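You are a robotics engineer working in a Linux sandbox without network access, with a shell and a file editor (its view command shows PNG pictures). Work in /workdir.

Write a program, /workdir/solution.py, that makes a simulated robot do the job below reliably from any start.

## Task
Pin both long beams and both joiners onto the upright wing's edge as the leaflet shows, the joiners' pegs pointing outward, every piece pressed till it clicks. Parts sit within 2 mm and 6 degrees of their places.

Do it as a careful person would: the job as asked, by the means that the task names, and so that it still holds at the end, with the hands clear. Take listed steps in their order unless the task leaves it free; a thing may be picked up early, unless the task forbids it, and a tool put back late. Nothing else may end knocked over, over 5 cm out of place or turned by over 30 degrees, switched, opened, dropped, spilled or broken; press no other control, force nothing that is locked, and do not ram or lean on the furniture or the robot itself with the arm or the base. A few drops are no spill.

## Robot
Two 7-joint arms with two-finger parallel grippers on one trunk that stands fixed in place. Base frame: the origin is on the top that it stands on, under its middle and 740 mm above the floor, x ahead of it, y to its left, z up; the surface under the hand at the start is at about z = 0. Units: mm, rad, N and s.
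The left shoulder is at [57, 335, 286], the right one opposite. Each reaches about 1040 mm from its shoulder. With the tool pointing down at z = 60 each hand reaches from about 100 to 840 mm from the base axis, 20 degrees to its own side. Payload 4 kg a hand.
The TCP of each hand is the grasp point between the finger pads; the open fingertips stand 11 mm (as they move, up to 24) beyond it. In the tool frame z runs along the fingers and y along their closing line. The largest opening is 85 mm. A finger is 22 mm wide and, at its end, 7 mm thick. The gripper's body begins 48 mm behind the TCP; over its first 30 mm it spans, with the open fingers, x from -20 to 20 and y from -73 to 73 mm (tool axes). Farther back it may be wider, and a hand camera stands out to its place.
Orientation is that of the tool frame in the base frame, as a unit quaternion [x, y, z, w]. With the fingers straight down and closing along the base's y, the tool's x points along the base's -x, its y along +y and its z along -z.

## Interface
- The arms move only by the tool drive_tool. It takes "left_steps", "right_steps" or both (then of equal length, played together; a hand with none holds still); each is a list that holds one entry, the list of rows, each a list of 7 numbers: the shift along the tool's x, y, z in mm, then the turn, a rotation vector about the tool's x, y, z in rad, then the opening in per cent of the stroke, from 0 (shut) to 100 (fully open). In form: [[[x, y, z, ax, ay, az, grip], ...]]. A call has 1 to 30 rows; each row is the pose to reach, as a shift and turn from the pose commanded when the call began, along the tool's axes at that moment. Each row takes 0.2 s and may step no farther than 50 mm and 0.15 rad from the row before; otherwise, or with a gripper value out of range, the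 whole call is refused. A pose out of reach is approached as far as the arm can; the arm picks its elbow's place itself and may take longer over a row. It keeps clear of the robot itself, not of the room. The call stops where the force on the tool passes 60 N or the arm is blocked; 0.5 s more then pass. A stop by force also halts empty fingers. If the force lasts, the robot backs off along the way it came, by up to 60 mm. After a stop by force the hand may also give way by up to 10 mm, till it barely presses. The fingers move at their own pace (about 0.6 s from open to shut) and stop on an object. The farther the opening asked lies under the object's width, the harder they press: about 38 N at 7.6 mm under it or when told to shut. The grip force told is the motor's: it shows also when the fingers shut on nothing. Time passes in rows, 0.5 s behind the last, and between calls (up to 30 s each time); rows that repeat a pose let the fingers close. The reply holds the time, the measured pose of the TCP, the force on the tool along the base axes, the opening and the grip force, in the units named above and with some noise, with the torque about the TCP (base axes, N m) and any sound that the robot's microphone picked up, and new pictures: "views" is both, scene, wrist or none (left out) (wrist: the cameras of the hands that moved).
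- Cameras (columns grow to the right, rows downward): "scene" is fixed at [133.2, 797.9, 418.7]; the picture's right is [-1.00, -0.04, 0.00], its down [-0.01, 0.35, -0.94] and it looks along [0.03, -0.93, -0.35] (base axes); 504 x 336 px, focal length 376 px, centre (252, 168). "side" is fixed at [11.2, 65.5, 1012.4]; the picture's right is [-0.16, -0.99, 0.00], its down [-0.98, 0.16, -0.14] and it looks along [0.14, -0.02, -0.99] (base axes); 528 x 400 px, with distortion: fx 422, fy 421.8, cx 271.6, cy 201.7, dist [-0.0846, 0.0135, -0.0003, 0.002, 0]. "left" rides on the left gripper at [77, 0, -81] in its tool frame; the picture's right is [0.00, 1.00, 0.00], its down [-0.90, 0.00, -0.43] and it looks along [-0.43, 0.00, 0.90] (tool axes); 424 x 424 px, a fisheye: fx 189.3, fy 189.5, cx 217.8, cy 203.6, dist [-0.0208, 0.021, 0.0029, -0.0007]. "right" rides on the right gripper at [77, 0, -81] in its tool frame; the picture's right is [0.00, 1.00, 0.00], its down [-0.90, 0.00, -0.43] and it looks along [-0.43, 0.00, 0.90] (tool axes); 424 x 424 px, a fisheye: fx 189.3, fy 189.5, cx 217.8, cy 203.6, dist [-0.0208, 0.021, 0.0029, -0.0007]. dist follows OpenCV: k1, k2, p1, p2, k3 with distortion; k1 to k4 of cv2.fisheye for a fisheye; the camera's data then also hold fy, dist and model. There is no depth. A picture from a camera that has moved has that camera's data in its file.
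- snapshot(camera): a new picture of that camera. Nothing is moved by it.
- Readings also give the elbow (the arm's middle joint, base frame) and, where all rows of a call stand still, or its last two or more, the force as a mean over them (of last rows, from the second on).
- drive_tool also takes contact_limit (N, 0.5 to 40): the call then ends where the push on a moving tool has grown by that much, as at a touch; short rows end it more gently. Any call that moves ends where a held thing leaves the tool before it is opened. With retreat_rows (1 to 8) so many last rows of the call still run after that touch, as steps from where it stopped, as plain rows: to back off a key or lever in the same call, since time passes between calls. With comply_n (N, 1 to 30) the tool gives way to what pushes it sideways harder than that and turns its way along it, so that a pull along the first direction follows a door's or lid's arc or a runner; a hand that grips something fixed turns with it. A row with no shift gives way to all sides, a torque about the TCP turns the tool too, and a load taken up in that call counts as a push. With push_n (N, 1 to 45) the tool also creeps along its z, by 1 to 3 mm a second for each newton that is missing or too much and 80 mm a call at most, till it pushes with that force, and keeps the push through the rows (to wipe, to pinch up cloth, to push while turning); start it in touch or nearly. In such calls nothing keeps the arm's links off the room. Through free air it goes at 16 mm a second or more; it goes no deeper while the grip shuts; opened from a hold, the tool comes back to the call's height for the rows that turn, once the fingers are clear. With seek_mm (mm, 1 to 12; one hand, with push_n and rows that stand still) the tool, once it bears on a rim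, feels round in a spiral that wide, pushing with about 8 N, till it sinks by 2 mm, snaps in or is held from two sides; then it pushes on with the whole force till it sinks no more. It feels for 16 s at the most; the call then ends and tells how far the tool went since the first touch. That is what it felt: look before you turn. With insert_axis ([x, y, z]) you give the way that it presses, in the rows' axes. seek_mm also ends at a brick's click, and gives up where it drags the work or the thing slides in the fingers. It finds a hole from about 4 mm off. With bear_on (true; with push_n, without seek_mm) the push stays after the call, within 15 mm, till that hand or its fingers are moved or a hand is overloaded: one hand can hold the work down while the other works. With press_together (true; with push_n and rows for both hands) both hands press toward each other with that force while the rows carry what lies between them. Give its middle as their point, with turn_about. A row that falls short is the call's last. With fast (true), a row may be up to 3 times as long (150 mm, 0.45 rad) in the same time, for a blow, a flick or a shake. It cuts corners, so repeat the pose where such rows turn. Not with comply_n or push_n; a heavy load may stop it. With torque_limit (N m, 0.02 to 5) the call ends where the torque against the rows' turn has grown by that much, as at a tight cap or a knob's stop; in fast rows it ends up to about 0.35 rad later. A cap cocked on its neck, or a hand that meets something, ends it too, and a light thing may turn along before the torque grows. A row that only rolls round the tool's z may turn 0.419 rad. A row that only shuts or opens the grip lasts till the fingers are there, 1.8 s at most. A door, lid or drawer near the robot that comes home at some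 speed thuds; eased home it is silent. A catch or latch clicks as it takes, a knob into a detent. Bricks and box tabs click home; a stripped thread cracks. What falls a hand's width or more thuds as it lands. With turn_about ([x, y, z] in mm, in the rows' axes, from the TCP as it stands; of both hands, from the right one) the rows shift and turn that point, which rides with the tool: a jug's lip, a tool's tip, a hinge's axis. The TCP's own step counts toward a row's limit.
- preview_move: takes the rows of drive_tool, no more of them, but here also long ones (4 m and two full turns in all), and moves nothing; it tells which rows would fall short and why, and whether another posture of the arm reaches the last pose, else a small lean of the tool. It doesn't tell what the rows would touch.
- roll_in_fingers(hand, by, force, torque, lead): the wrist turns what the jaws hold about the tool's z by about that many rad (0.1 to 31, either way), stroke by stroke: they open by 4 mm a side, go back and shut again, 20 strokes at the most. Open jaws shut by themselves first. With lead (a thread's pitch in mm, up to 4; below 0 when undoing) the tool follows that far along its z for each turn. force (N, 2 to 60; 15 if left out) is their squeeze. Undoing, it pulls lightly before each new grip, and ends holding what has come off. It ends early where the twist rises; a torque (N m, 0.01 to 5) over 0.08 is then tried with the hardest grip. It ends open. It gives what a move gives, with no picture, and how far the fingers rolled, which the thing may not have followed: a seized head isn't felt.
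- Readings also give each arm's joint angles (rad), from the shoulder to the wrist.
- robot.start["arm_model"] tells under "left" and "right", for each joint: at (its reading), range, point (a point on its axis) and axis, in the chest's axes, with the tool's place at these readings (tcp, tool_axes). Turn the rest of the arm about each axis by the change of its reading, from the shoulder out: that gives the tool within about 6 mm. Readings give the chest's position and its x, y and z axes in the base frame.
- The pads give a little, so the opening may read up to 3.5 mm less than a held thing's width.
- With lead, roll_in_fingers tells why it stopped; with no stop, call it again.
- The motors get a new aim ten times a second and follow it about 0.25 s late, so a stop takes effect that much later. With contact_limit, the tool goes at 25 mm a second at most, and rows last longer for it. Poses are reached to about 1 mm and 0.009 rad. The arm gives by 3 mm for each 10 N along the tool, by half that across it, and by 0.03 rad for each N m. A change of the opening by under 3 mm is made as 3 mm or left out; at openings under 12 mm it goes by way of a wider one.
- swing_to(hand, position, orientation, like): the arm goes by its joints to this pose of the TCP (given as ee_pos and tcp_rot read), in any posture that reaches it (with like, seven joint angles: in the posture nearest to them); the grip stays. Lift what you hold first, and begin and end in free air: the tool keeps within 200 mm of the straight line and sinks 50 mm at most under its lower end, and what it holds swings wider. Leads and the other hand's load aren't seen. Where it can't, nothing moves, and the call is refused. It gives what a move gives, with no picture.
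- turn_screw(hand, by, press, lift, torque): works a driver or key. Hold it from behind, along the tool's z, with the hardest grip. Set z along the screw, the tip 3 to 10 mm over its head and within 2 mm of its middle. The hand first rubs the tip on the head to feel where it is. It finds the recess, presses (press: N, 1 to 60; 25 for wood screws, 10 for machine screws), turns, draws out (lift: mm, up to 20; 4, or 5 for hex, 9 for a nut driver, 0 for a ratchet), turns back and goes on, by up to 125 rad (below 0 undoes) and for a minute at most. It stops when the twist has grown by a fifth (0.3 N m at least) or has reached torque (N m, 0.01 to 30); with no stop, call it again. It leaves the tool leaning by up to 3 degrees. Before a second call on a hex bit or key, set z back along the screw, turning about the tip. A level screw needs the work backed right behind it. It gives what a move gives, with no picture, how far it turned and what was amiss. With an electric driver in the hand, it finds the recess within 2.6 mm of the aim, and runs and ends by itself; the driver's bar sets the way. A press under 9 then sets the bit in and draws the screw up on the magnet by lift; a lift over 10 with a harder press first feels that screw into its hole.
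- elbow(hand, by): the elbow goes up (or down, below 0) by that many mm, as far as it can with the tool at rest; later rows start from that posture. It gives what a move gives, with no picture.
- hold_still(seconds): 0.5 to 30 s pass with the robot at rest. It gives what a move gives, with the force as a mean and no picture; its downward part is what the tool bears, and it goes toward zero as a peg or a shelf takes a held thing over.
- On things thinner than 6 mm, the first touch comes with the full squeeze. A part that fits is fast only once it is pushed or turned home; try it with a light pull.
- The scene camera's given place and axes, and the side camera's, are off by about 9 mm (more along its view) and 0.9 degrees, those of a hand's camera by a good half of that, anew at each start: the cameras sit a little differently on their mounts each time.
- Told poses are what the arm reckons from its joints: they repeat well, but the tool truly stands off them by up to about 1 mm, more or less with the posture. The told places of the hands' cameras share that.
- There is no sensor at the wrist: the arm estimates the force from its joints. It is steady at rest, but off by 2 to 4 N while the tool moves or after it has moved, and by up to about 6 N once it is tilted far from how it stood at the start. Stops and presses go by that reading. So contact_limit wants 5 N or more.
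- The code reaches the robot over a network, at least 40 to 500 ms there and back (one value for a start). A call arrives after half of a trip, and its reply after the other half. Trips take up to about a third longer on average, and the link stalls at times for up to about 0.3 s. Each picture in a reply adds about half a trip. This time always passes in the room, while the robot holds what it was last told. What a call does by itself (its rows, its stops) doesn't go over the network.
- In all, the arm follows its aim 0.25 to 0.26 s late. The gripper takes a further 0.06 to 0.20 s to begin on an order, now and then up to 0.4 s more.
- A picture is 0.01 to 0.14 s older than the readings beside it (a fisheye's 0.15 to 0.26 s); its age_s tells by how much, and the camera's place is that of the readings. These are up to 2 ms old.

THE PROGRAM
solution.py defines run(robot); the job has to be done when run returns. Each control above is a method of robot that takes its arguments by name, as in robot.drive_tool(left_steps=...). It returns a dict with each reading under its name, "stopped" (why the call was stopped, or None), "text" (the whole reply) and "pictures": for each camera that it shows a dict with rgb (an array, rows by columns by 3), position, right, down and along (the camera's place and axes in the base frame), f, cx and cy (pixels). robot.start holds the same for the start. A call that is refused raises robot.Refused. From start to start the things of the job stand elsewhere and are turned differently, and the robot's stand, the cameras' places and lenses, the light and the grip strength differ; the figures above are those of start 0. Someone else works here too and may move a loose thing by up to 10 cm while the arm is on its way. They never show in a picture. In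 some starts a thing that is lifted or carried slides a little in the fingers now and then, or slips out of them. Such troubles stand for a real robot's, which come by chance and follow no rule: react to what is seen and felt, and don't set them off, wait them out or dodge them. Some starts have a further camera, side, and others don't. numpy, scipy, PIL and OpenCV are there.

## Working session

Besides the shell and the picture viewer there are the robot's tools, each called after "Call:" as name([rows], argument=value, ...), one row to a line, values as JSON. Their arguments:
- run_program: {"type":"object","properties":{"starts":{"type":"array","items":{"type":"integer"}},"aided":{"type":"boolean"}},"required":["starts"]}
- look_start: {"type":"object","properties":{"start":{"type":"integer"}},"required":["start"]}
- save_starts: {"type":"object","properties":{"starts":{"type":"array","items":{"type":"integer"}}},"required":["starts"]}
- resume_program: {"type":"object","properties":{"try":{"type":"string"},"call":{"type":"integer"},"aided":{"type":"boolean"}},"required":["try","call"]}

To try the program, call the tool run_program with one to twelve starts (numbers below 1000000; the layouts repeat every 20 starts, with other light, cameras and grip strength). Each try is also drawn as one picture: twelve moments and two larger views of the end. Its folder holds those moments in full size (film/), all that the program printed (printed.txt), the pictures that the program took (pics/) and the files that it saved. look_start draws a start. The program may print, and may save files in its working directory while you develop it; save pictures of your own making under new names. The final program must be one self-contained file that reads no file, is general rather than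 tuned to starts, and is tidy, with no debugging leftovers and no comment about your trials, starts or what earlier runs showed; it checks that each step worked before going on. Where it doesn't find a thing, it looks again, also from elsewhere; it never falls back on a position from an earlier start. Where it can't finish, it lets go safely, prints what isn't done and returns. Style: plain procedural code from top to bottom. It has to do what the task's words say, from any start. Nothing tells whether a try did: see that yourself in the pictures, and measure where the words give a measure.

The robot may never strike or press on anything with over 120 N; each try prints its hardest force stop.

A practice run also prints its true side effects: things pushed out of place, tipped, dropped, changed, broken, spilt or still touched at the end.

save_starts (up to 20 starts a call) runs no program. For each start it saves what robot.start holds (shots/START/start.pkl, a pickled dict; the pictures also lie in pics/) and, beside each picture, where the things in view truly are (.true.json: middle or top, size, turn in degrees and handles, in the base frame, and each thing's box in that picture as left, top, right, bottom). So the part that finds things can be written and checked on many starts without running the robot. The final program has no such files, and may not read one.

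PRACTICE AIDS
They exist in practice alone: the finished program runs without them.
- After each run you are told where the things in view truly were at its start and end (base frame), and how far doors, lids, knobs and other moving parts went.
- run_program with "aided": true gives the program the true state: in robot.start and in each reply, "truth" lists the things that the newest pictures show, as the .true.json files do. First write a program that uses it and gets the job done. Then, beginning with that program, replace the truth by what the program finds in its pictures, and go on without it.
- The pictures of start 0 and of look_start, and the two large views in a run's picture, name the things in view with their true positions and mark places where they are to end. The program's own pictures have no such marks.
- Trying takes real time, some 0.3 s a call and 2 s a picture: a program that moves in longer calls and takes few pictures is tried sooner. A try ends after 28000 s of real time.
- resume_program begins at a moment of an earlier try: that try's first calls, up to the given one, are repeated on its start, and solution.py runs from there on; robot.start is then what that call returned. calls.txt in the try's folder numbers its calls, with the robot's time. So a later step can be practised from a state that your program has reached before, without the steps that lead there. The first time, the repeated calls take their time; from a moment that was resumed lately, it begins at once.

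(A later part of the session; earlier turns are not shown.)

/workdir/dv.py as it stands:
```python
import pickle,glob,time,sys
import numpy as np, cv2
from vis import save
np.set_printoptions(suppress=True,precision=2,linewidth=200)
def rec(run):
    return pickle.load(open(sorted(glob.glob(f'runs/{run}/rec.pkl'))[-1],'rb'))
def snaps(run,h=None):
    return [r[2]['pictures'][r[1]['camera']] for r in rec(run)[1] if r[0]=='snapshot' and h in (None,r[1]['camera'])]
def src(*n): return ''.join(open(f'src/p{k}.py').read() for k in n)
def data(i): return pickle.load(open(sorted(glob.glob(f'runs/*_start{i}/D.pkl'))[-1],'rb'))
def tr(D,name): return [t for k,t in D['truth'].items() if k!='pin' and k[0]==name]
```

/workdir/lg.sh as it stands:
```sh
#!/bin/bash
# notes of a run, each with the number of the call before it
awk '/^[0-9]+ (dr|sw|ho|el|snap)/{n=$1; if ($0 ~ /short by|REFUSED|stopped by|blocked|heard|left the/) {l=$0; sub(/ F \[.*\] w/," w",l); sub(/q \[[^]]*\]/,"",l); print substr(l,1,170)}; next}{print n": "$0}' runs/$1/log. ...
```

```bash
cd /workdir; cat src/p5.py src/p6.py
```

```text
# ---------------------------------------------------------------- looking over the table

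def find_wing(views):
    """Finds the leaflet and the wing, the latter roughly in these views and then closely."""
    foot, yaw, _ = match(views, blueness, leaflet_foot, (250, 20), np.array([430, 0, 6.]), (130, 260), about(-90, 45, 1.5), 3.)
    S['place']['leaflet'] = match(views, blueness, leaflet_foot, (250, 20), foot, 8, about(yaw, 2.5, 0.25), 1.)[:2]
    for attempt in range(3):
        middle, yaw, _ = match(views, blueness, bar(183, 9, 10), (102, 15), np.array([240, 0, WING_TOP]), (150, 250), about(-90, 45, 2), 1.5)
        S['place']['wing'] = middle - 4 * heading(yaw), yaw
        close = [look_at('left', middle + along * heading(yaw), (0, 0, 115), side=yaw) for along in (-48, 40)]
        close = [view for view in close if view]
        if close:
            middle, yaw, score = match(close, darkness, hole_row(WING_HOLES, 8.5, range(7)), (73, 4), S['place']['wing'][0], (8, 12), about(yaw, 3, 0.25), 0.25)
            dbg('wing', middle, yaw, score)
            if score > 0.5:
                S['place']['wing'] = middle, yaw
                return
        del S['place']['wing']
        views = [view for view, _ in zip(overviews('left', [np.array([250., 100 * attempt - 50, 0])]), range(4))]
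    raise Trouble('the wing is not to be found')


def find_tray(name, views, reach=130):
    """Finds a tray in these views, near its last place or else within reach of the first camera."""
    shade, pattern, size, level = TRAYS[name]
    score = 0.
    if name in S['place']:
        middle, yaw = S['place'][name]
        middle, yaw, score = match(views, shade, pattern, size, middle, 8, about(yaw, 4, 0.5), 0.5)
    if score < 0.7:
        yaws = about(S['place']['wing'][1], 180 if name == 'pin tray' else 60, 3)
        middle, yaw, score = match(views, shade, pattern, size, np.r_[views[0]['p'][:2], level], reach, yaws, size[1] / 29)
    if score > 0.6:
        S['place'][name] = match(views, shade, pattern, size, middle, 3, about(yaw, 2, 0.2), size[1] / 145)[:2]
    dbg(name, S['place'].get(name), round(score, 2), truth(name, 0))


def check_tray(hand, near):
    """Looks again where the tray beside this point stands, since a finger may have shifted it."""
    for name in TRAYS:
        if name in S['place'] and np.linalg.norm(S['place'][name][0] - near) < 150:
            find_tray(name, [look_at(hand, S['place'][name][0], (0, 0, 160), opening=12) or look(hand)])


def footprint(kind, middle, axis):
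    """Points under a pin, just above what it lies on."""
    return np.r_[middle[:2], ground(middle) + 1] + np.linspace(-0.5, 0.5, 13)[:, None] * LENGTH[kind] * axis * [1, 1, 0]


def is_pin(kind, middle, axis, score, least):
    """Whether the fit is good enough, and a pin could rest like that: on the things found so far, not in them."""
    lowest = middle[2] - abs(axis[2]) * LENGTH[kind] / 2 - RADIUS * np.hypot(*axis[:2])
    return (score > least + 0.13 * abs(axis[2]) and clearance(middle + 5 * UP, loose=False) > -1.5
            and -4.5 < lowest < ground(footprint(kind, middle, axis)).max() + 7)


def neighbours(views, middle):
    """The other pins near the one at `middle`: for each its kind, its middle and its axis."""
    found, known = [], [middle]
    for _, kind, place in [spot for view in views for spot in spot_pins(view)]:
        if np.linalg.norm(place - middle) < 50 and all(np.linalg.norm((place - other)[:2]) > 4.5 for other in known):
            at, axis, score = fit_pin(views, kind, place, STANCES[:1])
            if is_pin(kind, at, axis, score, 0.62) and all(np.linalg.norm(at - other) > 4.5 for other in [middle] + [pin[1] for pin in found]):
                found.append((kind, at, axis))
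            known.append(place)
    dbg('others', [(kind, at.round()) for kind, at, _ in found], [t[1] for t in truth('pin', -9) if 4 < np.linalg.norm(t[1] - middle) < 50])
    return sorted(found, key=lambda pin: np.linalg.norm(pin[1] - middle))


def measure_pin(hand, kind, near):
    """Looks closely at a pin from three sides. Gives its middle, its axis and its neighbours, or None if there is no such pin."""
    near, S['loose'] = near * [1, 1, 0] + 5 * UP, []
    for attempt in range(2):
        views = [look_at(hand, near, offset, opening=12) for offset in ((-20, -28, 132), (36, 0, 132), (-20, 28, 132))]
        views = [view for view in views if view]
        if len(views) < 2:
            return None
        middle, axis, score = fit_pin(views, kind, near)
        dbg('pin', kind, middle.round(1), axis.round(2), round(score, 2), [t[1:] for t in truth('pin', -9) if np.linalg.norm(t[1] - middle) < 6])
        if is_pin(kind, middle, axis, score, 0.78 if S['attempt'] < 2 else 0.72):
            break
        again = [place for _, sort, place in spot_pins(views[-1]) if sort == kind and 3 < np.linalg.norm(place - near) < 110]
        if attempt or not again:
            return None
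        near = min(again, key=lambda place: np.linalg.norm(place - near))
    floor = ground(middle)
    gap = clearance(footprint(kind, middle, axis)).min()
    if abs(axis[2]) < (0.45 if gap > 3 else 0.3 if gap > -0.7 else 0.13) and abs(middle[2] - floor - 2.8) < 2.5:
        middle, axis = np.r_[middle[:2], floor + 2.8], unit(axis * [1, 1, 0])
    others = neighbours(views, middle)
    S['loose'] = fence(middle) + [((at, azimuth(along)), [(0, 0, LENGTH[sort] / 2, 2.6, at[2] + 3)]) for sort, at, along in others]
    return middle, axis, others


def toward_long_end(hand, middle, axis):
    """The axis of a long pin, pointing from the collar to the farther end."""
    evidence = 0.
    for count, side in enumerate(azimuth(axis) + np.array([90, 70, -90, -70, 40])):
        view = look_at(hand, middle, (29, 0, 44), -45, side if count != 1 else azimuth(S['aim'][hand][1][:, 0]) + 20)
        if view:
            evidence += collar_side(view, middle, axis)
            dbg('collar', round(evidence, 3), np.linalg.norm(view['p'] - middle).round())
        if count and abs(evidence) > 0.3:
            break
    return -axis if evidence > 0 else axis


# ---------------------------------------------------------------- gripping pins

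def spread_of(kind, slant):
    """How broad a piece is between the fingers, where `slant` is the cosine between it and their closing line."""
    return LENGTH[kind] * slant + THICKNESS[kind] * np.sqrt(max(0, 1 - slant ** 2))


def risks(kind, middle, axis, R, places, opening):
    """For a grip at each of these places: how likely it is to meet something or to miss the pin."""
    length, slant = LENGTH[kind], abs(axis @ R[:, 1])
    spread = spread_of(kind, slant)
    landing, closing = (clearance(places[:, None] + finger_points(opening, shut) @ R.T - 0.3 * UP).reshape(len(places), -1, 2).min(1)
                        for shut in (opening, spread * (slant > 0.93)))
    gap = (closing - np.clip(landing - closing, 0, 1.2)).min(1)       # a finger that closes toward a wall needs more room
    pin = (middle + np.array([-1, 0, 1])[:, None] * axis * (length / 2 if slant > 0.2 else length / 2 - 7.2) - places[:, None]) @ R
    cover = np.minimum(11 - np.abs(pin[..., 0]), 2 * (TIP - 0.6 - pin[..., 2])).min(1)
    play = (opening - spread) / 2 - np.abs(pin[:, 1, 1])
    return np.exp(-np.clip([gap - 9 * (gap < -0.2), play, cover], -9, 9) / 0.6)


def end_grips(kind, middle, axes):
    """Upright grips that take in the collar and leave one end standing out for the other hand."""
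    for axis in axes:
        R = facing(azimuth(axis))
        p = (middle - axis * (11 + STANDS_OUT[kind] - LENGTH[kind] / 2)) * [1, 1, 0] + (ground(middle) + TIP + 0.4) * UP
        places = p + np.array([0, 0.7, -0.7, 1.4, -1.4])[:, None] * R[:, 1]
        risk = risks(kind, middle, axis, R, places, 12.)[:2].sum(0) + 9 * (abs(axis[2]) > 0.1)
        yield risk.min(), places[risk.argmin()], R, 12.


def any_grips(kind, middle, axis, pitch):
    """The best grips for each heading of the hand at this pitch, across the pin, on its ends or aslant."""
    sides = [*(azimuth(axis) + np.arange(0, 180, 10)), grain(middle), grain(middle) + 90]
    for side in sides + [side + 180 for side in sides]:
        R = facing(side, pitch)
        slant = abs(axis @ R[:, 1])
        spread = spread_of(kind, slant)
        corner = R @ [-11 * np.sign(pitch), 0, TIP]
        reach = np.arange(-18, 18.5, 1.) if pitch == 0 else np.arange(-16, 16.5, 2.)
        places = np.array([middle * [1, 1, 0] + (floor + 0.4) * UP - corner + x * heading(side) + y * R[:, 1]
                           for floor in (0, 5, 8.5, 19, 38) if 1 < middle[2] - floor < 9 + 8 * abs(axis[2]) for x in reach for y in (0, 1, -1)])
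        for opening in (spread + 6.5, spread + 3.5) if len(places) else ():
            risk = risks(kind, middle, axis, R, places, opening).sum(0)
            awkward = 0.1 * slant + 1.2 * slant ** 2 * (1 - slant ** 2) + abs(pitch) / 400
            yield risk.min() + awkward, places[risk.argmin()], R, opening


def can_take(hand, p, R, opening):
    return is_free(body_points(opening), p, R, 6) and all(posture(hand, p + UP * z, R) is not None for z in (0, 50))


def usable(hand, grips, worst, failed):
    """Those of the grips that the arm can take, the safest first. Grips like the failed ones count as risky."""
    grips = [(risk + sum(np.exp(20 * (abs(R[:, 1] @ Q[:, 1]) - 1)) for Q in failed), p, R, opening) for risk, p, R, opening in grips]
    for risk, p, R, opening in sorted(grips, key=lambda grip: grip[0]):
        if risk < worst and can_take(hand, p, R, opening):
            dbg('grip risk %.2f side %.0f pitch %.0f open %.0f' % (risk, azimuth(R[:, 0]), np.degrees(np.arcsin(R[2, 0])), opening), p.round(1))
            yield p, R, opening


def loose_grips(hand, kind, middle, axis, failed, allowed):
    grips = []
    for pitches, worst in (((0,), 0.2), ((20, -20), 0.35), ((40, -40), allowed)):
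        grips += [grip for pitch in pitches for grip in any_grips(kind, middle, axis, pitch)]
        yield from usable(hand, grips, worst, failed)


def approach(hand, grips):
    """Goes to just above the first of these grips that it can get to, and gives that one."""
    for p, R, opening in islice(grips, 5):
        if go(hand, p + 28 * UP, R, opening) and travel(hand, p + 16 * UP, R):
            return p, R
    return None


def lower(hand, depth, step=1.5, limit=6):
    """Lowers the tool by this much or until it touches. Tells whether it touched."""
    return not shift(hand, -depth * UP, step=step, rest=0, contact_limit=limit)


def feel_down(hand, p, R):
    """From 16 mm above p, feels for the surface under it and stays just clear of that. Tells whether the way was free."""
    wait(0.5)
    touched = lower(hand, 12, 4) or lower(hand, 9)
    height = pose(hand)[0][2]
    dbg('touch', touched, (pose(hand)[0] - p).round(1))
    if height > p[2] + 1.3:
        return False
    move(hand, np.r_[p[:2], max(height + 0.4, p[2] - 2)], R)
    return True


def grip_at(hand, kind, p, R):
    """Shuts the fingers just above the surface under a grip, and lifts if they hold a pin alone."""
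    if feel_down(hand, p, R):
        if clearance(p + finger_points(width(hand), 0) @ R.T, loose=False).min() < -0.2:
            set_fingers(hand, LENGTH[kind] - 3.5)       # a grip on the ends, past a wall that must not be pinched
            if width(hand) > LENGTH[kind] - 1.8:
                set_fingers(hand, 0)
        else:
            set_fingers(hand, 0)
        if holds(hand) and not (3.8 < width(hand) < THICKNESS[kind] + 2.4 or 10.6 < width(hand) < LENGTH[kind] + 1.5):
            dbg('odd width', width(hand))
            set_fingers(hand, width(hand) + 3)
    S['loose'] = []
    move(hand, p + 32 * UP, R, step=8)
    retake_aim(hand)
    dbg('width', width(hand))
    return holds(hand)


def sweeps(kind, middle, axis, stances):
    """Ways to push a cornered pin with the shut fingertips to where the fingers have room.

    Each stance tells how the hand is turned from the way of the push, and its pitch."""
    under, fingers, yaw = footprint(kind, middle, axis), finger_points(0, 0), grain(middle)
    spans = np.array([np.outer(np.arange(-12, 13, 6), heading(yaw + turned)) for turned in (0, 90)])
    ahead, heights = np.arange(2, 31, 2.), np.arange(0.4, 4.5, 0.5)
    for side in yaw + np.arange(0, 360, 15):
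        d, across = heading(side), heading(side + 90)
        track = under[6] + ahead[:, None] * d
        blocked = np.logical_or.accumulate(clearance(track) < min(4, clearance(under[6]) - 0.3))
        cramped = 13 - np.minimum(clearance(track[:, None, None] + spans).min(2).max(1), 13)
        outcome = cramped / 5 + ahead / 100 + 99 * (blocked | (ahead < 10))
        for R in [facing(side + turned, pitch) for turned, pitch in stances if outcome.min() < 5]:
            points = fingers @ R.T
            nose = points[points[:, 2] < points[:, 2].min() + 2.5] @ np.column_stack([d, across, UP])
            tip = nose[:, 0].max() * d + nose[:, 1].mean() * across + nose[:, 2].min() * UP
            for aside in (0, -3, 3, -6, 6):
                faced = np.abs((under - middle) @ across - aside) < np.ptp(nose[:, 1]) / 2 + 1
                edge = under[6] - UP + (((under - middle) @ d).min(where=faced, initial=0) - THICKNESS[kind] / 2 - 1.6) * d + aside * across
                starts = edge - tip + heights[:, None] * UP
                landing = np.exp(-np.maximum(clearance(starts[:, None] + points - 0.3 * UP).min(1), -9) / 0.6) + (heights / 3.5) ** 2
                p = starts[landing.argmin()]
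                if landing.min() < 5 and faced.any():
                    passing = np.minimum.accumulate(clearance(p + ahead[:, None, None] * d + points - 0.3 * UP, loose=False).min(1))
                    risk = landing.min() + np.exp(-np.maximum(passing, -9) / 0.6) + outcome + abs(aside) / 30 + abs(R[2, 0]) / 3
                    yield risk.min(), p, R, ahead[risk.argmin()] * d


def sweep(hand, kind, middle, axis, tried):
    """Pushes a cornered pin out, if possible not the way tried before. Gives the push."""
    plain, leaning = [(0, 0), (180, 0), (0, -20), (180, 20)], [(turned, 35) for turned in range(0, 360, 30)]
    for stances in plain, leaning:
        plans = [(risk + sum(np.exp(8 * (unit(push) @ unit(other) - 1)) for other in tried), p, R, push)
                 for risk, p, R, push in sweeps(kind, middle, axis, stances)]
        for risk, p, R, push in sorted(plans, key=lambda plan: plan[0]):
            if risk < 5 and can_take(hand, p, R, 0) and can_take(hand, p + push, R, 0) and approach(hand, [(p, R, 0.)]):
                dbg('sweep %.2f side %.0f pitch %.0f' % (risk, azimuth(R[:, 0]), np.degrees(np.arcsin(R[2, 0]))), p.round(1), push.round(1))
                if feel_down(hand, p, R):
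                    shift(hand, push, step=1.5, contact_limit=6)
                shift(hand, 30 * UP, step=6)
                retake_aim(hand)
                return push
    return None


def lay_down(hand, taker, pitch=0., roll=0., above=1.2):
    """Lays what the hand holds on a bare part of the table, where and as the taking hand can grip it. Gives that place."""
    here, side = pose(hand)[0], azimuth(pose(hand)[1][:, 0])
    spots = np.array([(x, y, 1.) for x in range(120, 480, 15) for y in range(-420, 421, 15)])
    shoulder = S['arm'][taker]['point'][1]
    size = np.abs(S['load'][hand][:, 0]).max(initial=0) / 2
    merit = np.minimum(np.minimum(clearance(spots), clearance(spots + 85 * UP) - 55), 50 + size)
    merit -= 0.07 * np.linalg.norm(spots - here, axis=1) + 99 * (np.abs(np.linalg.norm((spots - shoulder)[:, :2], axis=1) - 510) > 125)
    for place in S['seen']:
        merit -= 2 * np.maximum(0, 50 + size - np.linalg.norm(spots - place, axis=1))
    for spot in spots[np.argsort(-merit)[:300:3]]:
        for turned in side + np.array(sorted(range(-160, 181, 20), key=abs)):
            R = facing(turned, pitch, roll)
            p = np.r_[(spot - R @ [0, 0, TIP])[:2], -(hand_points(hand) @ R[2]).min()]
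            crosswise = abs(np.sin(np.radians(turned + 90 * (width(hand) > 10) - azimuth(spot - shoulder))))
            if (crosswise > 0.5 and is_free(hand_points(hand, 20), p + 12 * UP, R, 6) and posture(hand, p, R) is not None
                    and go(hand, p + 40 * UP, R)):
                wait(0.5)
                if not lower(hand, 20, 5):
                    lower(hand, 27)
                move(hand, np.r_[p[:2], pose(hand)[0][2] + above])
                set_fingers(hand, width(hand) + 6)
                move(hand, p + 50 * UP, step=8)
                retake_aim(hand)
                dbg('laid', spot)
                return spot
    raise Trouble('there is no room to lay a part down')


def lay_flat(hand, taker, axis, R):
    """Lays down a small piece that had this axis when the hand took it with the axes R. Gives its new place."""
    along = R.T @ axis
    pitch = np.degrees(np.arctan(along[2] / along[0]) if abs(axis[2]) > 0.2 and abs(along[1]) < 0.5 else np.arcsin(R[2, 0]))
    return lay_down(hand, taker, np.clip(pitch, -40, 40))


def clear_away(hand, kind, near):
    """Moves a pin that is in the way to the bare table, if it is easily gripped."""
    pin = measure_pin(hand, kind, near)
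    grip = pin and approach(hand, loose_grips(hand, kind, *pin[:2], [], 0.8))
    if grip and grip_at(hand, kind, *grip):
        S['seen'].append(lay_flat(hand, 'right', pin[1], grip[1]))


def take_pin(hand, kind, near):
    """Takes the pin lying there by the end that is to go in, first moving it to where the right hand can do that."""
    failed, pushes, cleared, boldness = [], [], [], 0
    for attempt in range(14):
        pin = measure_pin(hand, kind, near)
        if pin is None:
            break
        near, axis, others = pin
        others = [(sort, at) for sort, at, _ in others if all(np.linalg.norm(at - place) > 5 for place in cleared)]
        axes = [axis, -axis] if hand == 'right' else []
        if kind == 'long' and any(usable(hand, end_grips(kind, near, axes), 0.3, failed)):
            axes = [toward_long_end(hand, near, axis)]
        final = approach(hand, usable(hand, end_grips(kind, near, axes), 0.3, failed))
        grip = final or approach(hand, loose_grips(hand, kind, near, axis, failed, 0.5 if others else 1.5 + boldness))
        if grip and grip_at(hand, kind, *grip):
            if final and (kind == 'short' or width(hand) > 5.4):
                return True
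            near, failed = lay_flat(hand, 'right', axis, grip[1]), []
            if hand == 'left':
                raise Trouble('a pin keeps lying out of reach of the right hand')
            continue
        if grip:
            failed.append(grip[1])
        elif others:
            cleared.append(others[0][1])
            clear_away(hand, *others[0])
        elif (push := sweep(hand, kind, near, axis, pushes)) is not None:
            near, pushes, boldness = near + 0.7 * push, pushes + [push], boldness + 0.6
        elif boldness < 30:
            boldness = 30
        else:
            break
        S['loose'] = []
        check_tray(hand, near)
    S['loose'] = []
    return False


def fetch_pin(kind):
    """Looks for a pin of this kind until the right hand has one. The left hand helps where the right one finds none."""
    wing = S['place']['wing']
    middle = S['place']['pin tray'][0] if 'pin tray' in S['place'] else wing[0] - 240 * heading(wing[1])
    for hand in ('right', 'left') if S['attempt'] else ('right',):
        call(hand)
        tried = []
        for view in overviews(hand, [middle + offset for offset in ([0, 0, 0], [70, -50, 0], [-50, -50, 0], [20, 70, 0])], 12):
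            if np.linalg.norm((view['p'] - middle)[:2]) < 5 or 'pin tray' not in S['place']:
                find_tray('pin tray', [view])
            spots = sorted(spot_pins(view), key=lambda spot: -spot[0])
            S['seen'] = [place for place in S['seen'] if np.linalg.norm((place - view['p'])[:2]) > 120] + [place for _, _, place in spots]
            for contrast, sort, place in spots:
                if sort == kind and contrast > 0.52 - 0.06 * (S['attempt'] % 2) and all(np.linalg.norm(place - other) > 8 for other in tried):
                    tried.append(place)
                    if take_pin(hand, kind, place):
                        return
                    break
    raise Trouble('no %s pin is to be found' % kind)


# ---------------------------------------------------------------- passing a pin from hand to hand

def meeting_poses():
    """The right hand's pose, the left hand's axes, and its places at the right fingertips and before the right camera."""
    R = frame([-0.35, 0.707, -0.61], np.array([0.35, 0.707, 0.61]))
    Q = frame(-R[:, 0], -R[:, 1])
    for z in (75, 110, 150, 200, 280):
        for x, y in ((260, 220), (240, 260), (240, 180), (230, 300)):
            p = np.array([x, y, z]) - R @ [11, 0, 21.3]
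            meet, show = p + R @ [11 + TIP, 0, 21.3], p + R @ (S['eye']['right'] + [TIP, 0, 75])
            if all(is_free(hand_points(hand, 20), at, axes, 12) and posture(hand, at, axes) is not None
                   for hand, axes, at in (('right', R, p), ('left', Q, meet), ('left', Q, show))):
                return p, R, Q, meet, show
    raise Trouble('there is no room to pass a pin')


def pass_pin():
    """Gives the pin from the right hand to the left one, which feels its way up to the right fingers."""
    p, R, Q, meet, show = meeting_poses()
    if not (go('right', p, R) and swing('left', posture('left', show + 160 * UP, Q)) and travel('left', show, Q, 14)
            and travel('left', meet - 25 * Q[:, 2], Q) and travel('left', meet - 14 * Q[:, 2], Q)):
        raise Trouble('the hands cannot get together')
    wait(0.5)
    move('left', meet + 8 * Q[:, 2], Q, step=2, rest=0, contact_limit=5)
    dbg('meet', ((pose('left')[0] - meet) @ Q).round(1))
    shift('left', -0.6 * Q[:, 2])
    set_fingers('left', 0)
    dbg('both', width('left'), width('right'))
    set_fingers('right' if 4 < width('left') < 7 else 'left', 14)
    move('left', meet - 25 * Q[:, 2], Q, step=8)
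    if not (travel('left', show, Q) and holds('left')):
        raise Trouble('the left hand does not get the pin')


def finger_end(a, b):
    beyond = np.hypot(np.maximum(a + 5, 0), np.maximum(np.abs(b) - 6, 0)) - 5
    return beyond < 0, (a > -14) & (np.abs(beyond) < 2.6) & (np.abs(b) > 4.5)


def pin_end(a, b):
    return (a < 0) & (np.abs(b) < RADIUS), (a > -8) & (a < 4) & (np.abs(b) < 6)


def pin_in_hand(kind):
    """Sees with the right camera how the left hand holds the pin: its tip and axis in the tool's axes."""
    views = []
    for aside in (-6, 12):
        shift('left', aside * S['aim']['left'][1][:, 0])
        view = look('right')
        p, R = pose('left')
        views.append(seen_from(view, p, R[:, [2, 0, 1]] * [1, -1, -1]))
    finger, _, fit = match(views, coolness, finger_end, (14, 14), np.array([TIP, 0, 6]), (1.5, 3), [0.], 0.1)
    tip, yaw, score = match(views, coolness, pin_end, (8, 6), finger * [1, 1, 0] + [LENGTH[kind] - 7, 0, 0], 10, about(0, 30, 3), 0.2)
    tip, yaw, score = match(views, coolness, pin_end, (8, 6), tip, 1, about(yaw, 3, 0.5), 0.1)
    dbg('in hand', (finger - [TIP, 0, 0]).round(1)[:2], round(fit, 2), (tip - finger).round(1)[:2], yaw, round(score, 2), width('left'))
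    out, aside = (tip - finger)[:2]
    if not (holds('left') and score > 0.7 and out > 8.3 and abs(yaw) < 15):
        raise Trouble('the pin sits badly in the left hand')
    return np.array([-aside, 0, TIP + out]), np.array([-heading(yaw)[1], 0, heading(yaw)[0]])
```

```bash
cd /workdir; cat src/p7.py src/p8.py src/dev.py
```

```text
# ---------------------------------------------------------------- beams and joiners

LEVELS = [(z, 0) for z in (20., 12.5, 8., 16., 46.)]    # the height of its top on its ribs, in its tray, on the table, on the holder
SLOPES = [(z, tilt) for tilt in range(-28, 29, 4) for z in np.arange(8 + 0.9 * abs(tilt), 52, 3)]
LOOKS = {                   # as it stands and on its side: the shade, the pattern, its size, its depth, the least score
    ('beam', True): (darkness, BEAM_FACES, (72, 4), 0, 0.62), ('beam', False): (paleness, bar(119, 7.8, 4), (64, 8), 1, 0.7),
    ('joiner', True): (redness, joiner_top, (15, 6), 2, 0.76), ('joiner', False): (redness, joiner_side, (15, 6), 3, 0.82)}


def part_axes(yaw, tilt=0.):
    return turn(np.radians(yaw) * UP) @ turn([0, np.radians(tilt), 0])


def match_part(kind, upright, views, near, yaw, reach, turns, res, stances):
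    """The best fit of a beam or joiner at these heights and tilts, rather one that rests on what is known to be there.

    Gives by how much it beats the least score, the middle of its top, its yaw and its tilt."""
    shade, pattern, size, below, least = LOOKS[kind, upright]
    fits = []
    for z, tilt in stances:
        origin, A = np.r_[near[:2], z], part_axes(yaw, tilt)
        middle, turned, score = match([seen_from(view, origin, A) for view in views], shade, pattern, size, -below * UP, reach, turns, res)
        middle = origin + A @ (middle + below * UP)
        under = ground(middle + np.outer(np.linspace(-1, 1, 61) * (LENGTH[kind] / 2 - 7), heading(yaw + turned))).max()
        fits.append((score - least - 0.04 * (tilt != 0 or abs(z - PITCH - under) > 1), middle, yaw + turned, tilt))
    dbg('fits', upright, [round(float(fit[0] + least), 2) for fit in fits[:5]], len(fits))
    return max(fits, key=lambda fit: fit[0])


def spot_part(kind, view, near, reach, tried=()):
    """The rough place and yaw of what looks most like a beam or joiner there, away from the places tried. Or None."""
    view = uncovered(view)
    if 'beam tray' not in S['place'] or np.linalg.norm((view['p'] - S['place']['beam tray'][0])[:2]) < 100:
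        find_tray('beam tray', [view])
    for place in tried:
        view['clear'] &= np.linalg.norm(on_level(view, PIXELS, place[2]) - place, axis=-1) > 18
    for upright in (True, False):
        turns = about(0, 90, 1.5) if kind == 'beam' else about(0, 180, 10)
        margin, place, yaw, _ = match_part(kind, upright, [view], near, -90, reach, turns, 1., LEVELS)
        dbg('rough', place.round(1), yaw, round(margin, 2))
        if margin > -0.12:
            return place, yaw
    return None


def measure_part(hand, kind, near, yaw):
    """The beam or joiner lying there: the middle of its top, its axes and whether its holes point up. Or None."""
    views = [look_at(hand, np.r_[near[:2], max(near[2], 20)], (0, aside, 115), side=yaw, opening=16) for aside in (-22, 22)]
    for upright in (True, False) if None not in views else ():
        fit = match_part(kind, upright, views, near, yaw, 20, about(0, 16, 1) if kind == 'beam' else about(0, 180, 4), 0.5, LEVELS)
        if kind == 'beam' and fit[0] < 0.1:
            fit = max(fit, match_part(kind, upright, views, near, yaw, 16, about(0, 4, 1), 0.7, SLOPES), key=lambda fit: fit[0])
        margin, middle, turned, tilt = match_part(kind, upright, views, *fit[1:3], 1, about(0, 4, 0.2), 0.1, [(fit[1][2], fit[3])])
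        mouth, peg = (level_picture(views, middle + along * heading(turned) - 2 * UP, (1, 1), 0.5)[0][..., 0].mean() for along in (0, 7))
        dbg(kind, middle.round(1), round(turned, 1), tilt, round(margin, 2), upright, round(mouth / peg, 2), [t for t in truth(kind, 0) if np.linalg.norm(t[1] - middle) < 25])
        if margin > -0.02 and (kind == 'beam' or (mouth < 0.72 * peg) == upright):
            on_peg = kind == 'joiner' and upright and middle[2] != LEVELS[0][0]     # off its cradle it leans on its peg
            return middle + 0.6 * on_peg * UP, part_axes(turned, tilt + 10 * on_peg), upright
    return None


def part_grips(kind, middle, A, upright, alongs, leans, failed):
    """Grips on a beam or joiner, so many mm from its middle and leaning by so much. Those near the failed ones count as risky."""
    ends = kind == 'joiner' and not upright     # that one is taken by its ends, near the fingers' rear corners
    for along, lean, flip in product(alongs, leans, (0, 180)):
        R, opening = A @ facing(flip + 90 * ends, lean), 23. if ends else 16.
        pitch = np.degrees(np.arcsin(R[2, 0]))
        point = middle + A @ (heading(flip) * along + [4.2 * ends, 0, -min(6.5, 7.2 - abs(pitch) / 10)])
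        p = point - R @ [-7.5 if ends else np.clip(-pitch, -5, 5), 0, TIP]
        gap = clearance(p + finger_points(opening, 0) @ R.T - 0.2 * UP).min()
        risk = np.exp(-max(gap, -9) / 0.6) + sum(np.exp(-np.linalg.norm(p - place) / 12) for place, _ in failed)
        yield risk + abs(lean) / 200 + abs(along) / 400, p, R, opening


def grip_part(hand, kind, middle, A, p, R):
    """Shuts the fingers at a grip on a beam or joiner, and lifts if they hold that alone. Keeps how they hold it."""
    opening = width(hand)
    if kind == 'beam' and A[:, 0] @ R[:, 0] < 0:
        A = A @ turn(np.pi * UP)
    wait(0.5)
    if lower(hand, 16, 3):
        move(hand, np.r_[p[:2], pose(hand)[0][2] + 1])
    S['hold'] = A.T @ (S['aim'][hand][0] - middle), A.T @ R
    S['load'][hand] = (middle + np.outer(np.linspace(-1, 1, 13) * (60 if kind == 'beam' else 12), A[:, 0]) - PITCH * A[:, 2] - p) @ R
    if pose(hand)[0][2] < p[2] + 4:
        wait(0.5)
        set_fingers(hand, 0)
        if abs(width(hand) - (opening - 8)) > 1.8:
            dbg('odd width', width(hand))
            set_fingers(hand, opening)
    move(hand, p + 30 * UP, R, step=8)
    retake_aim(hand)
    dbg('width', width(hand))
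    return holds(hand)


def lay_upright(hand, kind, upright):
    """Lays the beam or joiner in the hand on the bare table, tipping it over if it lay on its side. Gives its new place."""
    S['tips'] += not upright
    if upright:
        return lay_down(hand, 'left', pitch=np.degrees(np.arcsin(S['hold'][1][2, 0])))
    if kind == 'joiner':
        return lay_down(hand, 'left', pitch=58)
    return lay_down(hand, 'left', roll=40, above=8 + 5 * (S['tips'] % 4))


def free_joiner(hand, middle, A, failed, pushes):
    """Gets a cornered joiner out, by any grip or else by a push. Gives its new place, or None if there is no way."""
    centre, axis = middle + A @ [4.2, 0, -4], unit(A[:, 0] * [1, 1, 0])
    S['loose'] = fence(centre)
    grip = approach(hand, loose_grips(hand, 'joiner', centre, axis, [R for _, R in failed], 1.5 + len(pushes)))
    if grip:
        failed.append(grip)
        return lay_flat(hand, 'left', axis, grip[1]) if grip_at(hand, 'joiner', *grip) else middle
    pushes.append(sweep(hand, 'joiner', centre, axis, pushes))
    S['loose'] = []
    return None if pushes[-1] is None else middle


def take_part(hand, kind, spot, along):
    """Takes the beam or joiner spotted there `along` mm from its middle, first moving it to where the left hand can do that."""
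    failed, pushes, misses = [], [], 0
    for attempt in range(12):
        part, near = measure_part(hand, kind, *spot), spot[0]
        misses += part is None
        if part:
            near, A, upright = part
            ready = upright and hand == 'left' and (kind == 'joiner' or abs(A[2, 0]) < 0.01)
            final = ready and approach(hand, usable(hand, part_grips(kind, *part, [along], (0, 6, -6, 12, -12), failed), 0.3, []))
            alongs = range(-50, 51, 10) if kind == 'beam' else [0]
            grip = final or approach(hand, usable(hand, part_grips(kind, *part, alongs, (0, 12, -12, 25, -25), failed), 0.6, []))
            if grip and grip_part(hand, kind, near, A, *grip):
                if final:
                    return True
                near, failed = lay_upright(hand, kind, upright), []
                if hand == 'right':
                    raise Trouble('a %s keeps lying out of reach of the left hand' % kind)
            elif grip:
                failed.append(grip)
            else:
                near = free_joiner(hand, near, A, failed, pushes) if kind == 'joiner' else None
        view = near is not None and misses < 2 and look_at(hand, near * [1, 1, 0], (0, 0, 230), opening=16)
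        spot = view and spot_part(kind, view, near, 100)
        if not spot:
            break
    return False


def fetch_part(kind, along):
    """Looks for a beam or joiner until the left hand has one. The right hand helps where the left one finds none."""
    wing = S['place']['wing']
    middle = S['place']['beam tray'][0] if 'beam tray' in S['place'] else wing[0] + 260 * heading(wing[1])
    for hand in ('left', 'right') if S['attempt'] else ('left',):
        call(hand)
        tried = []
        for view in overviews(hand, [middle + offset for offset in ([0, 0, 0], [0, 50, 0], [60, 80, 0])], 16):
            spot = spot_part(kind, view, view['p'], 130, tried)
            if spot:
                tried.append(spot[0])
                if take_part(hand, kind, spot, along):
                    return
    raise Trouble('no %s is to be found' % kind)


# ---------------------------------------------------------------- the work on the wing's edge

def hole(k, level=0):
    """The mouth of hole k on the wing's edge, or of the same hole so many beams higher."""
    middle, yaw = S['place']['wing']
    return middle + (k - 8.5) * PITCH * heading(yaw) + level * PITCH * UP


def holes_of(*kinds):
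    """The holes where the pieces of these kinds have been set."""
    return [k for _, kind, k, _ in S['done'] if kind in kinds]


def measure_edge():
    """Measures where the edge stands now, by the holes of the wing or of the topmost beam."""
    call('left')
    level = len(holes_of('beam'))
    k = holes_of('beam')[-1] if level else 8.5
    pattern = BEAM_FACES if level else hole_row([k for k in WING_HOLES if k not in holes_of('long', 'short')], 8.5, range(7))
    for higher in (0, 0, 50, 0):
        before, yaw = hole(k, level), S['place']['wing'][1]
        views = [look_at('left', hole(k + more, level), (0, 0, 146 + higher), side=yaw) for more in (5, -5)]
        if None in views:
            break
        near = match(views, darkness, pattern, (73, 4), before, 5, about(yaw, 2, 0.5), 0.5)
        far = match(views, darkness, pattern, (73, 4), before, 110, about(yaw, 20, 1), 0.5)
        middle, yaw, score = far if far[2] > near[2] + 0.15 else near
        middle, yaw, score = match(views, darkness, pattern, (73, 4), middle, 1, about(yaw, 0.8, 0.1), 0.1)
        dbg('edge', (middle - before).round(1), (middle - (k - 8.5) * PITCH * heading(yaw)).round(1), round(yaw, 1), round(score, 2), round(near[2], 2), round(far[2], 2))
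        if score > 0.42:
            S['place']['wing'] = middle - (k - 8.5) * PITCH * heading(yaw) - level * PITCH * UP, yaw
            if np.linalg.norm(middle - before) < 6:
                return
    raise Trouble('the edge of the wing is not to be found')


SEARCH = [(0, 0), (0.9, 0), (-0.9, 0), (0, 0.8), (0, -0.8), (1.8, 0), (-1.8, 0), (0.9, 0.8), (-0.9, -0.8), (0.9, -0.8), (-0.9, 0.8)]


def put_on(p, R, free, most):
    """Brings what the left hand holds home to the pose p, the last `free` mm in its hole or on its pins.

    It presses with up to `most` N, only once the part has gone in, and until it clicks."""
    clicks, rim = S['clicks'], p[2] + PITCH - 0.3
    for offset in SEARCH:
        above = p + R[:, :2] @ offset + (free + 4) * UP
        if not ((offset != (0, 0) or go('left', above + 12 * UP, R)) and travel('left', above, R) and holds('left')):
            break
        wait(1.)
        lower('left', free + 4)
        height = pose('left')[0][2]
        dbg('down', offset, (pose('left')[0] - p).round(1), force('left'), width('left'))
        for _ in range(24 if height < rim - 1.3 else 0):
            if S['clicks'] > clicks or force('left')[2] > most or not holds('left'):
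                break
            shift('left', -0.8 * UP)
        dbg('pushed', (S['aim']['left'][0] - p).round(1)[2], (pose('left')[0] - p).round(1), force('left'), width('left'))
        if S['clicks'] > clicks:
            return
        deep = pose('left')[0][2] < p[2] + 2
        rim = max(rim, min(height, p[2] + PITCH + 2))
        move('left', above, R, step=6)
        if deep:
            break
    raise Trouble('a part does not click')


def let_go():
    """Takes the pressure off, opens the left hand and lifts it clear."""
    here = pose('left')[0]
    move('left', np.r_[S['aim']['left'][0][:2], here[2] - 0.5])
    set_fingers('left', width('left') + 8)
    move('left', here + 30 * UP, step=8)
    retake_aim('left')


def set_pin(kind, k, level):
    """Presses a pin into hole k over so many beams."""
    fetch_pin(kind)
    pass_pin()
    tip, axis = pin_in_hand(kind)
    S['load']['left'] = tip[None]
    measure_edge()
    R = facing(S['place']['wing'][1]) @ frame(axis, np.array([1., 0, 0])).T
    put_on(hole(k, level - 1) - R @ tip, R, 8, 18)


def set_part(middle, yaw, level, most):
    """Presses the beam or joiner in the left hand home: the middle of its top to this place, turned to this yaw."""
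    (offset, Q), A = S['hold'], part_axes(yaw)
    put_on(middle + A @ offset, A @ Q, 16 - 8 * level, most)


def set_beam(kind, k, level):
    """Presses a beam onto the pins with its middle over hole k, the lower one held between its first two pins."""
    measure_edge()
    fetch_part(kind, 0 if level else -3 * PITCH)
    set_part(hole(k, level + 1), S['place']['wing'][1], level, 30)


def joiner_turn():
    """Sees by how many degrees the joiner's round end has turned between the fingers of the left hand."""
    view = look('left')
    (p, R), (offset, Q) = view['tool'], S['hold']
    view = seen_from(dict(view, clear=np.ones((424, 424), bool)), p - R @ Q.T @ offset, R @ Q.T)
    tip, _, score = match([view], deep_red, peg_end, (5, 5), np.array([12.5, 0, -4]), 4, [0.], 0.1)
    turned = np.degrees(tip[1] / 11.2)
    dbg('joiner turn', tip.round(1), round(turned, 1), round(score, 2), [round((t[2] - azimuth((R @ Q.T)[:, 0]) + 90) % 180 - 90) for t in truth('joiner', 25) if t[1][2] < 100])
    return turned if score > 0.7 and abs(turned) > 3 else 0.


def set_joiner(kind, k, level):
    """Presses a joiner onto the pin in hole k, its peg pointing away from the wing's middle."""
    measure_edge()
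    fetch_part(kind, 0)
    set_part(hole(k, level + 1), S['place']['wing'][1] + 180 * (k < 8.5) - joiner_turn(), level, 24)


# ---------------------------------------------------------------- the job

LEAFLET = [     # each piece: its name, its kind, its hole counted from the wing's left end, the beams under it
    ('the left long pin', 'long', 0, 0),
    ('the right long pin', 'long', 17, 0),
    ('the short pin left of the notch', 'short', 6, 0),
    ('the short pin right of the notch', 'short', 11, 0),
    ('the lower beam', 'beam', 7, 0),
    ('the right joiner', 'joiner', 17, 0),
    ('the left short pin in the lower beam', 'short', 3, 1),
    ('the right short pin in the lower beam', 'short', 14, 1),
    ('the upper beam', 'beam', 10, 1),
    ('the left joiner', 'joiner', 0, 1)]
SETTERS = {'long': set_pin, 'short': set_pin, 'beam': set_beam, 'joiner': set_joiner}


def get_ready():
    """Measures both hand cameras and finds the wing."""
    for hand in HANDS:
        move(hand, np.r_[pose(hand)[0][:2], 400])
    if not (swing('right', PARK) and swing('left', READY + [0, 0, 0, 0, 0, 0, 1.5])):
        raise Trouble('the arms cannot get ready')
    find_wing(calibrate('left'))
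    call('right')
    find_tray('beam tray', [uncovered(view) for view in calibrate('right')], (200, 500))


def empty_hands(kind):
    """Lays a part of this kind down if a hand still holds one."""
    S['loose'] = []
    if holds('left') and holds('right'):
        set_fingers('left', 14)
    for hand in filter(holds, HANDS):
        call(hand)
        lay_down(hand, 'right' if kind in STANDS_OUT else 'left', 35 * (kind in STANDS_OUT and hand == 'left'))


def fit(kind, k, level):
    """Sets one piece, beginning anew when something goes wrong, until it has clicked."""
    clicks = S['clicks']
    for S['attempt'] in range(10):
        try:
            empty_hands(kind)
            SETTERS[kind](kind, k, level)
        except Trouble as trouble:
            reason = trouble
            dbg('TROUBLE', trouble)
        if S['clicks'] > clicks:
            return let_go()
    raise reason


def run(robot):
    begin(robot)
    try:
        get_ready()
        for piece in LEAFLET:
            ck('===== %s' % piece[0])
            fit(*piece[1:])
            S['done'].append(piece)
        print('All ten pieces have clicked home.')
    except (Trouble, robot.Refused) as trouble:
        print('Stopped, since %s. Not done: %s.' % (trouble, ', '.join(piece[0] for piece in LEAFLET[len(S['done']):])))
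    try:
        if 'wing' in S['place']:
            empty_hands(LEAFLET[min(len(S['done']), 9)][1])
            for hand in HANDS:
                step_aside(hand)
    except (Trouble, robot.Refused) as trouble:
        print('The hands are not clear, since %s.' % trouble)


import pickle as _pk, builtins as _bi, traceback as _tb
def dbg(*a):
    with open('log.txt', 'a') as f: _bi.print(*a, file=f)
def print(*a):
    dbg('##', *a); _bi.print(*a)
class _Proxy:
    def __init__(s, r): s._r = r; s.start = r.start; s.Refused = r.Refused; s.rec = []; s.n = 0
    def __getattr__(s, name):
        def call(**kw):
            try: rep = getattr(s._r, name)(**kw)
            except s._r.Refused as e:
                s.rec.append((name, kw, str(e))); dbg(len(s.rec), name, 'REFUSED', str(e)[:200]); raise
            s.rec.append((name, kw, rep))
            if name == 'snapshot':
                dbg(len(s.rec), 'snap', kw['camera'])
                for h in HANDS:
                    p, R = pose(h)
                    for t in rep.get('truth', []):
                        d = R.T @ (t['centre'] - p)
                        if holds(h) and np.linalg.norm(d - [0, 0, TIP]) < (40 if 'beam' in t['name'] else 20) and t['size'][0] < 125:
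                            dbg('held', h[0], t['name'], d.round(1), t['yaw'], t['tilt'])
                return rep
            if name == 'preview_move': return rep
            h = kw.get('hand') or ('left' if 'left_steps' in kw else 'right')
            tx = [l for l in rep['text'].split('\n') if not l.startswith(('left_', 'right_', 'chest', 'time', 'left joints', 'right joints'))]
            rows = kw.get(h + '_steps', [[]])[0]
            opt = {k: v for k, v in kw.items() if k in ('push_n', 'seek_mm', 'contact_limit', 'comply_n')}
            dbg(len(s.rec), name[:2] + h[0].upper(), '%.0f' % rep['time'], len(rows), rep[h + '_ee_pos'], 'F', rep[h + '_wrist_force'], 'w', rep[h + '_gripper_width'],
                'q', np.round(rep[h + '_joint angles'], 1).tolist() if len(rows) > 6 or name != 'drive_tool' else '', opt or '', '|'.join(t[:140] for t in tx))
            return rep
        return call
_run = run
def run(robot):
    p = _Proxy(robot)
    try: _run(p)
    except Exception:
        dbg(_tb.format_exc()); raise
    finally: _pk.dump((dict(robot.start), p.rec), open('rec.pkl', 'wb'))
def ck(name):
    r = S['robot']; n = len(r.rec) + S.get('n0', 0)
    _pk.dump(({k: v for k, v in S.items() if k not in ('robot', 'pics', 'collars', 'views')}, n), open('ck_%d.pkl' % n, 'wb'))
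    dbg('CK', name, n)
def restore(robot, run, n):
    d, n = _pk.load(open('/workdir/runs/%s/ck_%d.pkl' % (run, n), 'rb'))
    S.clear(); S.update(d); S.update(robot=robot, n0=n, pics=[])
def truth(name='', above=60):
    return [(t['name'], t['centre'], t['yaw'], t['tilt']) for t in S.get('truth', []) if name in t['name'] and t['centre'][2] > above and 'leaflet' not in t['name']]
def dbg_truth(reply): S['truth'] = reply.get('truth', [])
```

```bash
cd /workdir; cat tmp/fe.py; echo ------; cat tmp/st.py; echo -----; cat tmp/ld.py; echo ----; cat tmp/e.py; echo; cat tmp/st2.py
```

```text
exec(open('tmp/ld.py').read())
ims=[]
for run,ns in (('044_start24',(272,275)),('044_start24',(157,160)),('040_start101',None),('035_start7',None),('044_start31',None),('044_start25',None)):
    r=load(run); S['mount']
    if ns is None: ns=[i+1 for i,c in enumerate(r) if c[0]=='snapshot' and c[1]['camera']=='right' and i>60 and np.linalg.norm(np.array(r[i-1][2]['left_ee_pos'])-r[i-1][2]['right_ee_pos'])<120][:2]
    V=[]
    for n in ns:
        v=vw(r,n); rep=r[n-2][2]; p=np.array(rep['left_ee_pos']); R=Rotation.from_quat(rep['left_tcp_rot']).as_matrix()
        V.append(seen_from(v,p,R[:,[2,0,1]]*[1,-1,-1]))
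    rgb=level_picture(V,np.array([TIP,0,6]),(18,18),0.1)[0].astype(np.uint8); rgb[180,::4]=(0,255,0); ims.append(rgb)
save('tmp/a.png',ims,3)
------
import glob,re,numpy as np
num=lambda s:[float(x) for x in re.findall(r'-?\d+\.?\d*',s)]
for d in sorted(glob.glob('runs/03[56]*')+glob.glob('runs/04[024]*')):
    L=open(d+'/log.txt').read().split('\n'); rows=[]; held=[]; cur=None
    for i,l in enumerate(L):
        if l.startswith('held l') and 'pin' in l: held.append((24 if 'long' in l else 16,num(l)[2]))
        if l.startswith('in hand'):
            v=num(l); cur=dict(f=v[0],fit=v[2],out=v[3]); held=held[-2:]
        if l.startswith('down') and cur and held:
            cur['true']=np.mean([z+n/2-24.3 for n,z in held]); cur['n']=held[0][0]
            h=num(l)[4]; j=i+1; F=[]
            while not L[j].startswith('pushed'):
                m=re.search(r' F \[([^]]*)\]',L[j]); F+= [num(m[1])[2]] if m else []; j+=1
                if j>=len(L)-1: break
            ok=any('snap' in x for x in L[i:j])
            rows.append('%s f%.1f e%.1f h%.1f F%.0f%s'%('L' if cur['n']==24 else 'S',cur['f'],cur['out']-cur['true'],h,max(F+[0]),'' if ok else '!'))
            fit=cur['fit']
            if ok: cur=None
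    if rows: print(d[5:].replace('_start','/'),fit,' | '.join(rows))
-----
import sys; sys.path.insert(0,'.')
from dv import *
import pickle, time, glob
exec(src(0,1,2,3,4,5,6,7))
def dbg(*a): pass
def truth(*a): return []
def load(run,ck=None):
    f=sorted(glob.glob('runs/%s/ck_*.pkl'%run),key=lambda s:int(s.split('_')[-1][:-4]))
    f=[x for x in f if ck is None or int(x.split('_')[-1][:-4])<=ck][-1]
    S.clear(); S.update(pickle.load(open(f,'rb'))[0]); S['loose']=[]
    return rec(run)[1]
def vw(r,n):
    while r[n-1][0]!='snapshot': n-=1
    h=r[n-1][1]['camera']; pic=r[n-1][2]['pictures'][h]; rep=r[n-2][2]
    p=np.array(rep[h+'_ee_pos']); R=Rotation.from_quat(rep[h+'_tcp_rot']).as_matrix()
    v=view_of(dict(pic,position=p+R@CAMERA,clear=clear_part(rep[h+'_gripper_width']),tool=(p,R)),S['mount'][h]); v['truth']=r[n-1][2].get('truth',[]); v['n']=n
    return v
----
from tmp.ed import *
import re
def rep(f,a,b):
    s=open(f).read(); assert s.count(a)==1,(f,a,s.count(a)); open(f,'w').write(s.replace(a,b))
def func(f,name,new):
    s=open(f).read(); m=re.search(r'^def %s\(.*?(?=^\S|\Z)'%name,s[:],re.S|re.M)
    i=s.index('def %s('%name); m=re.search(r'\n\n\n(?=\S)|\n*\Z',s[i:]); open(f,'w').write(s[:i]+new.strip('\n')+s[i+m.start():])

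import glob,re,numpy as np,sys
num=lambda s:[float(x) for x in re.findall(r'-?\d+\.?\d*',s)]
for d in sys.argv[1:]:
    L=open('runs/'+d+'/log.txt').read().split('\n'); piece=''
    for i,l in enumerate(L):
        if l.startswith('CK'): piece=l[13:-4][:22]
        if l.startswith('down'):
            h=num(l)[4]; z0=num(L[i-1].split('[')[1])[2]; j=i+1; P=['%.1f:%.0f'%(h,num(l)[7])]
            while not L[j].startswith('pushed'):
                m=re.search(r'(\[[^]]*\]) F \[([^]]*)\]',L[j]); P+=['%.1f:%.0f'%(num(m[1])[2]-z0+h,num(m[2])[2])] if m else []; j+=1
            if len(P)>1: print(piece,' '.join(P),'*' if any('snap' in x for x in L[i:j]) else '')
```

```bash
cd /workdir; ./lg.sh 044_start28 | tail -70 | cut -c1-220
```

```text
2584: fits False [0.5,0.5,0.51,0.5,0.53] 5
2584: rough [ 220.2 -132.2 46. ] 90 -0.29
2587: beam tray (array([ 280.04160921,-209.3341009 ,9. ]),(-90)) 0.83 [('beam tray',[280,-210,7],-90,0)]
2587: fits True [0.43,0.43,0.46,0.47,0.43] 5
2587: rough [ 206.2 -220.7 16. ] -260 -0.29
2587: fits False [0.49,0.49,0.49,0.49,0.51] 5
2587: rough [ 220.2 -199.7 46. ] -80 -0.31
2590: fits True [0.41,0.41,0.44,0.41,0.46] 5
2590: rough [ 250. -166.8 46. ] -10 -0.3
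2590: fits False [0.51,0.49,0.53,0.5,0.53] 5
2590: rough [231. -82.8 46. ] 0 -0.29
2590: reseat -0.04 [ 1. 0. -0.4 2.4 0. 0.7 -2. ] [ 0.1 0. 0. 2.5 -0. 0.7 -0.4] False
2590: low swing 90
2595: fits True [0.51,0.49,0.52,0.48,0.53] 5
2595: rough [ 258.8 -316.4 46. ] -180 -0.23
2595: fits False [0.58,0.56,0.6,0.57,0.62] 5
2595: rough [ 250.8 -315.4 46. ] 0 -0.2
2598: fits True [0.35,0.34,0.38,0.34,0.37] 5
2598: rough [ 244.5 -313.5 8. ] -190 -0.38
2598: fits False [0.44,0.43,0.46,0.43,0.47] 5
2598: rough [ 238.5 -331.5 46. ] 0 -0.35
2601: fits True [0.74,0.74,0.78,0.73,0.74] 5
2601: rough [388.9 47.3 8. ] -110 0.02
2607: fits True [0.61,0.58,0.62,0.58,0.46] 5
2607: fits True [0.61] 1
2607: joiner [382.9 35.6 8. ] 50.8 0 -0.15 True 1.57 [(J[388,41,8],74,90)]
2607: fits False [0.63,0.63,0.68,0.62,0.45] 5
2607: fits False [0.69] 1
2607: joiner [387.6 41.7 8. ] -110 0 -0.13 False 0.62 [(J[388,41,8],74,90)]
2610: fits True [0.68,0.68,0.71,0.68,0.68] 5
2610: rough [390.9 47.3 8. ] -120 -0.05
2616: fits True [0.62,0.59,0.63,0.6,0.48] 5
2616: fits True [0.62] 1
2616: joiner [382.9 35.1 8. ] 52.8 0 -0.14 True 1.61 [(J[388,41,8],74,90)]
2616: fits False [0.63,0.62,0.69,0.62,0.46] 5
2616: fits False [0.69] 1
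2616: joiner [387.4 41.5 8. ] -120 0 -0.13 False 0.6 [(J[388,41,8],74,90)]
2621: fits True [0.62,0.65,0.66,0.64,0.51] 5
2621: rough [233.9 -41.7 8. ] -270 -0.1
2628: fits True [0.53,0.52,0.52,0.53,0.62] 5
2628: fits True [0.64] 1
2628: joiner [242.3 -25.5 46. ] -266.6 0 -0.12 True 1.03 []
2628: fits False [0.63,0.62,0.61,0.62,0.69] 5
2628: fits False [0.71] 1
2628: joiner [242.3 -25.7 46. ] -265.8 0 -0.11 False 1.03 []
2631: fits True [0.55,0.53,0.52,0.53,0.63] 5
2631: rough [258.9 -67.7 46. ] 0 -0.13
2631: fits False [0.63,0.62,0.61,0.62,0.68] 5
2631: rough [266.9 -67.7 46. ] -180 -0.14
2634: fits True [0.42,0.4,0.44,0.41,0.46] 5
2634: rough [230.9 247.3 46. ] -80 -0.3
2634: fits False [0.48,0.47,0.46,0.5,0.51] 5
2634: rough [231.9 235.3 46. ] 90 -0.31
2639: fits True [0.48,0.47,0.5,0.47,0.52] 5
2639: rough [198. 142.7 46. ] 90 -0.24
2639: fits False [0.58,0.58,0.59,0.58,0.59] 5
2639: rough [198. 143.7 46. ] 90 -0.23
2642: fits True [0.44,0.48,0.44,0.43,0.41] 5
2642: rough [241.6 300. 12.5] -270 -0.28
2642: fits False [0.48,0.47,0.47,0.47,0.48] 5
2642: rough [285.6 376. 20. ] -180 -0.34
2645: fits True [0.33,0.33,0.32,0.33,0.36] 5
2645: rough [215.1 313.3 46. ] -270 -0.4
2645: fits False [0.4,0.39,0.4,0.41,0.4] 5
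2645: rough [245.1 306.3 16. ] -90 -0.41
2645: TROUBLE no joiner is to be found
2645: ## Stopped,since no joiner is to be found. Not done: the left joiner.
2647 drR 5917 8 [236,341.8,221.4] w 16.9 right hand out of reach,approached as far as the arm can: row 3 (row 3: joint 4 at its end (1 is at the shoulder); short b
2648 drR 5918 5 [236.2,340.3,227.9] w 16.9 q right hand out of reach,approached as far as the arm can: row 1 (row 1: joint 4 at its end (1 is at the shoulder); short
2649 drR 5920 5 [235.1,339.4,234.4] w 16.9 q right hand out of reach,approached as far as the arm can: row 1 (row 1: joint 4 at its end (1 is at the shoulder); short
```

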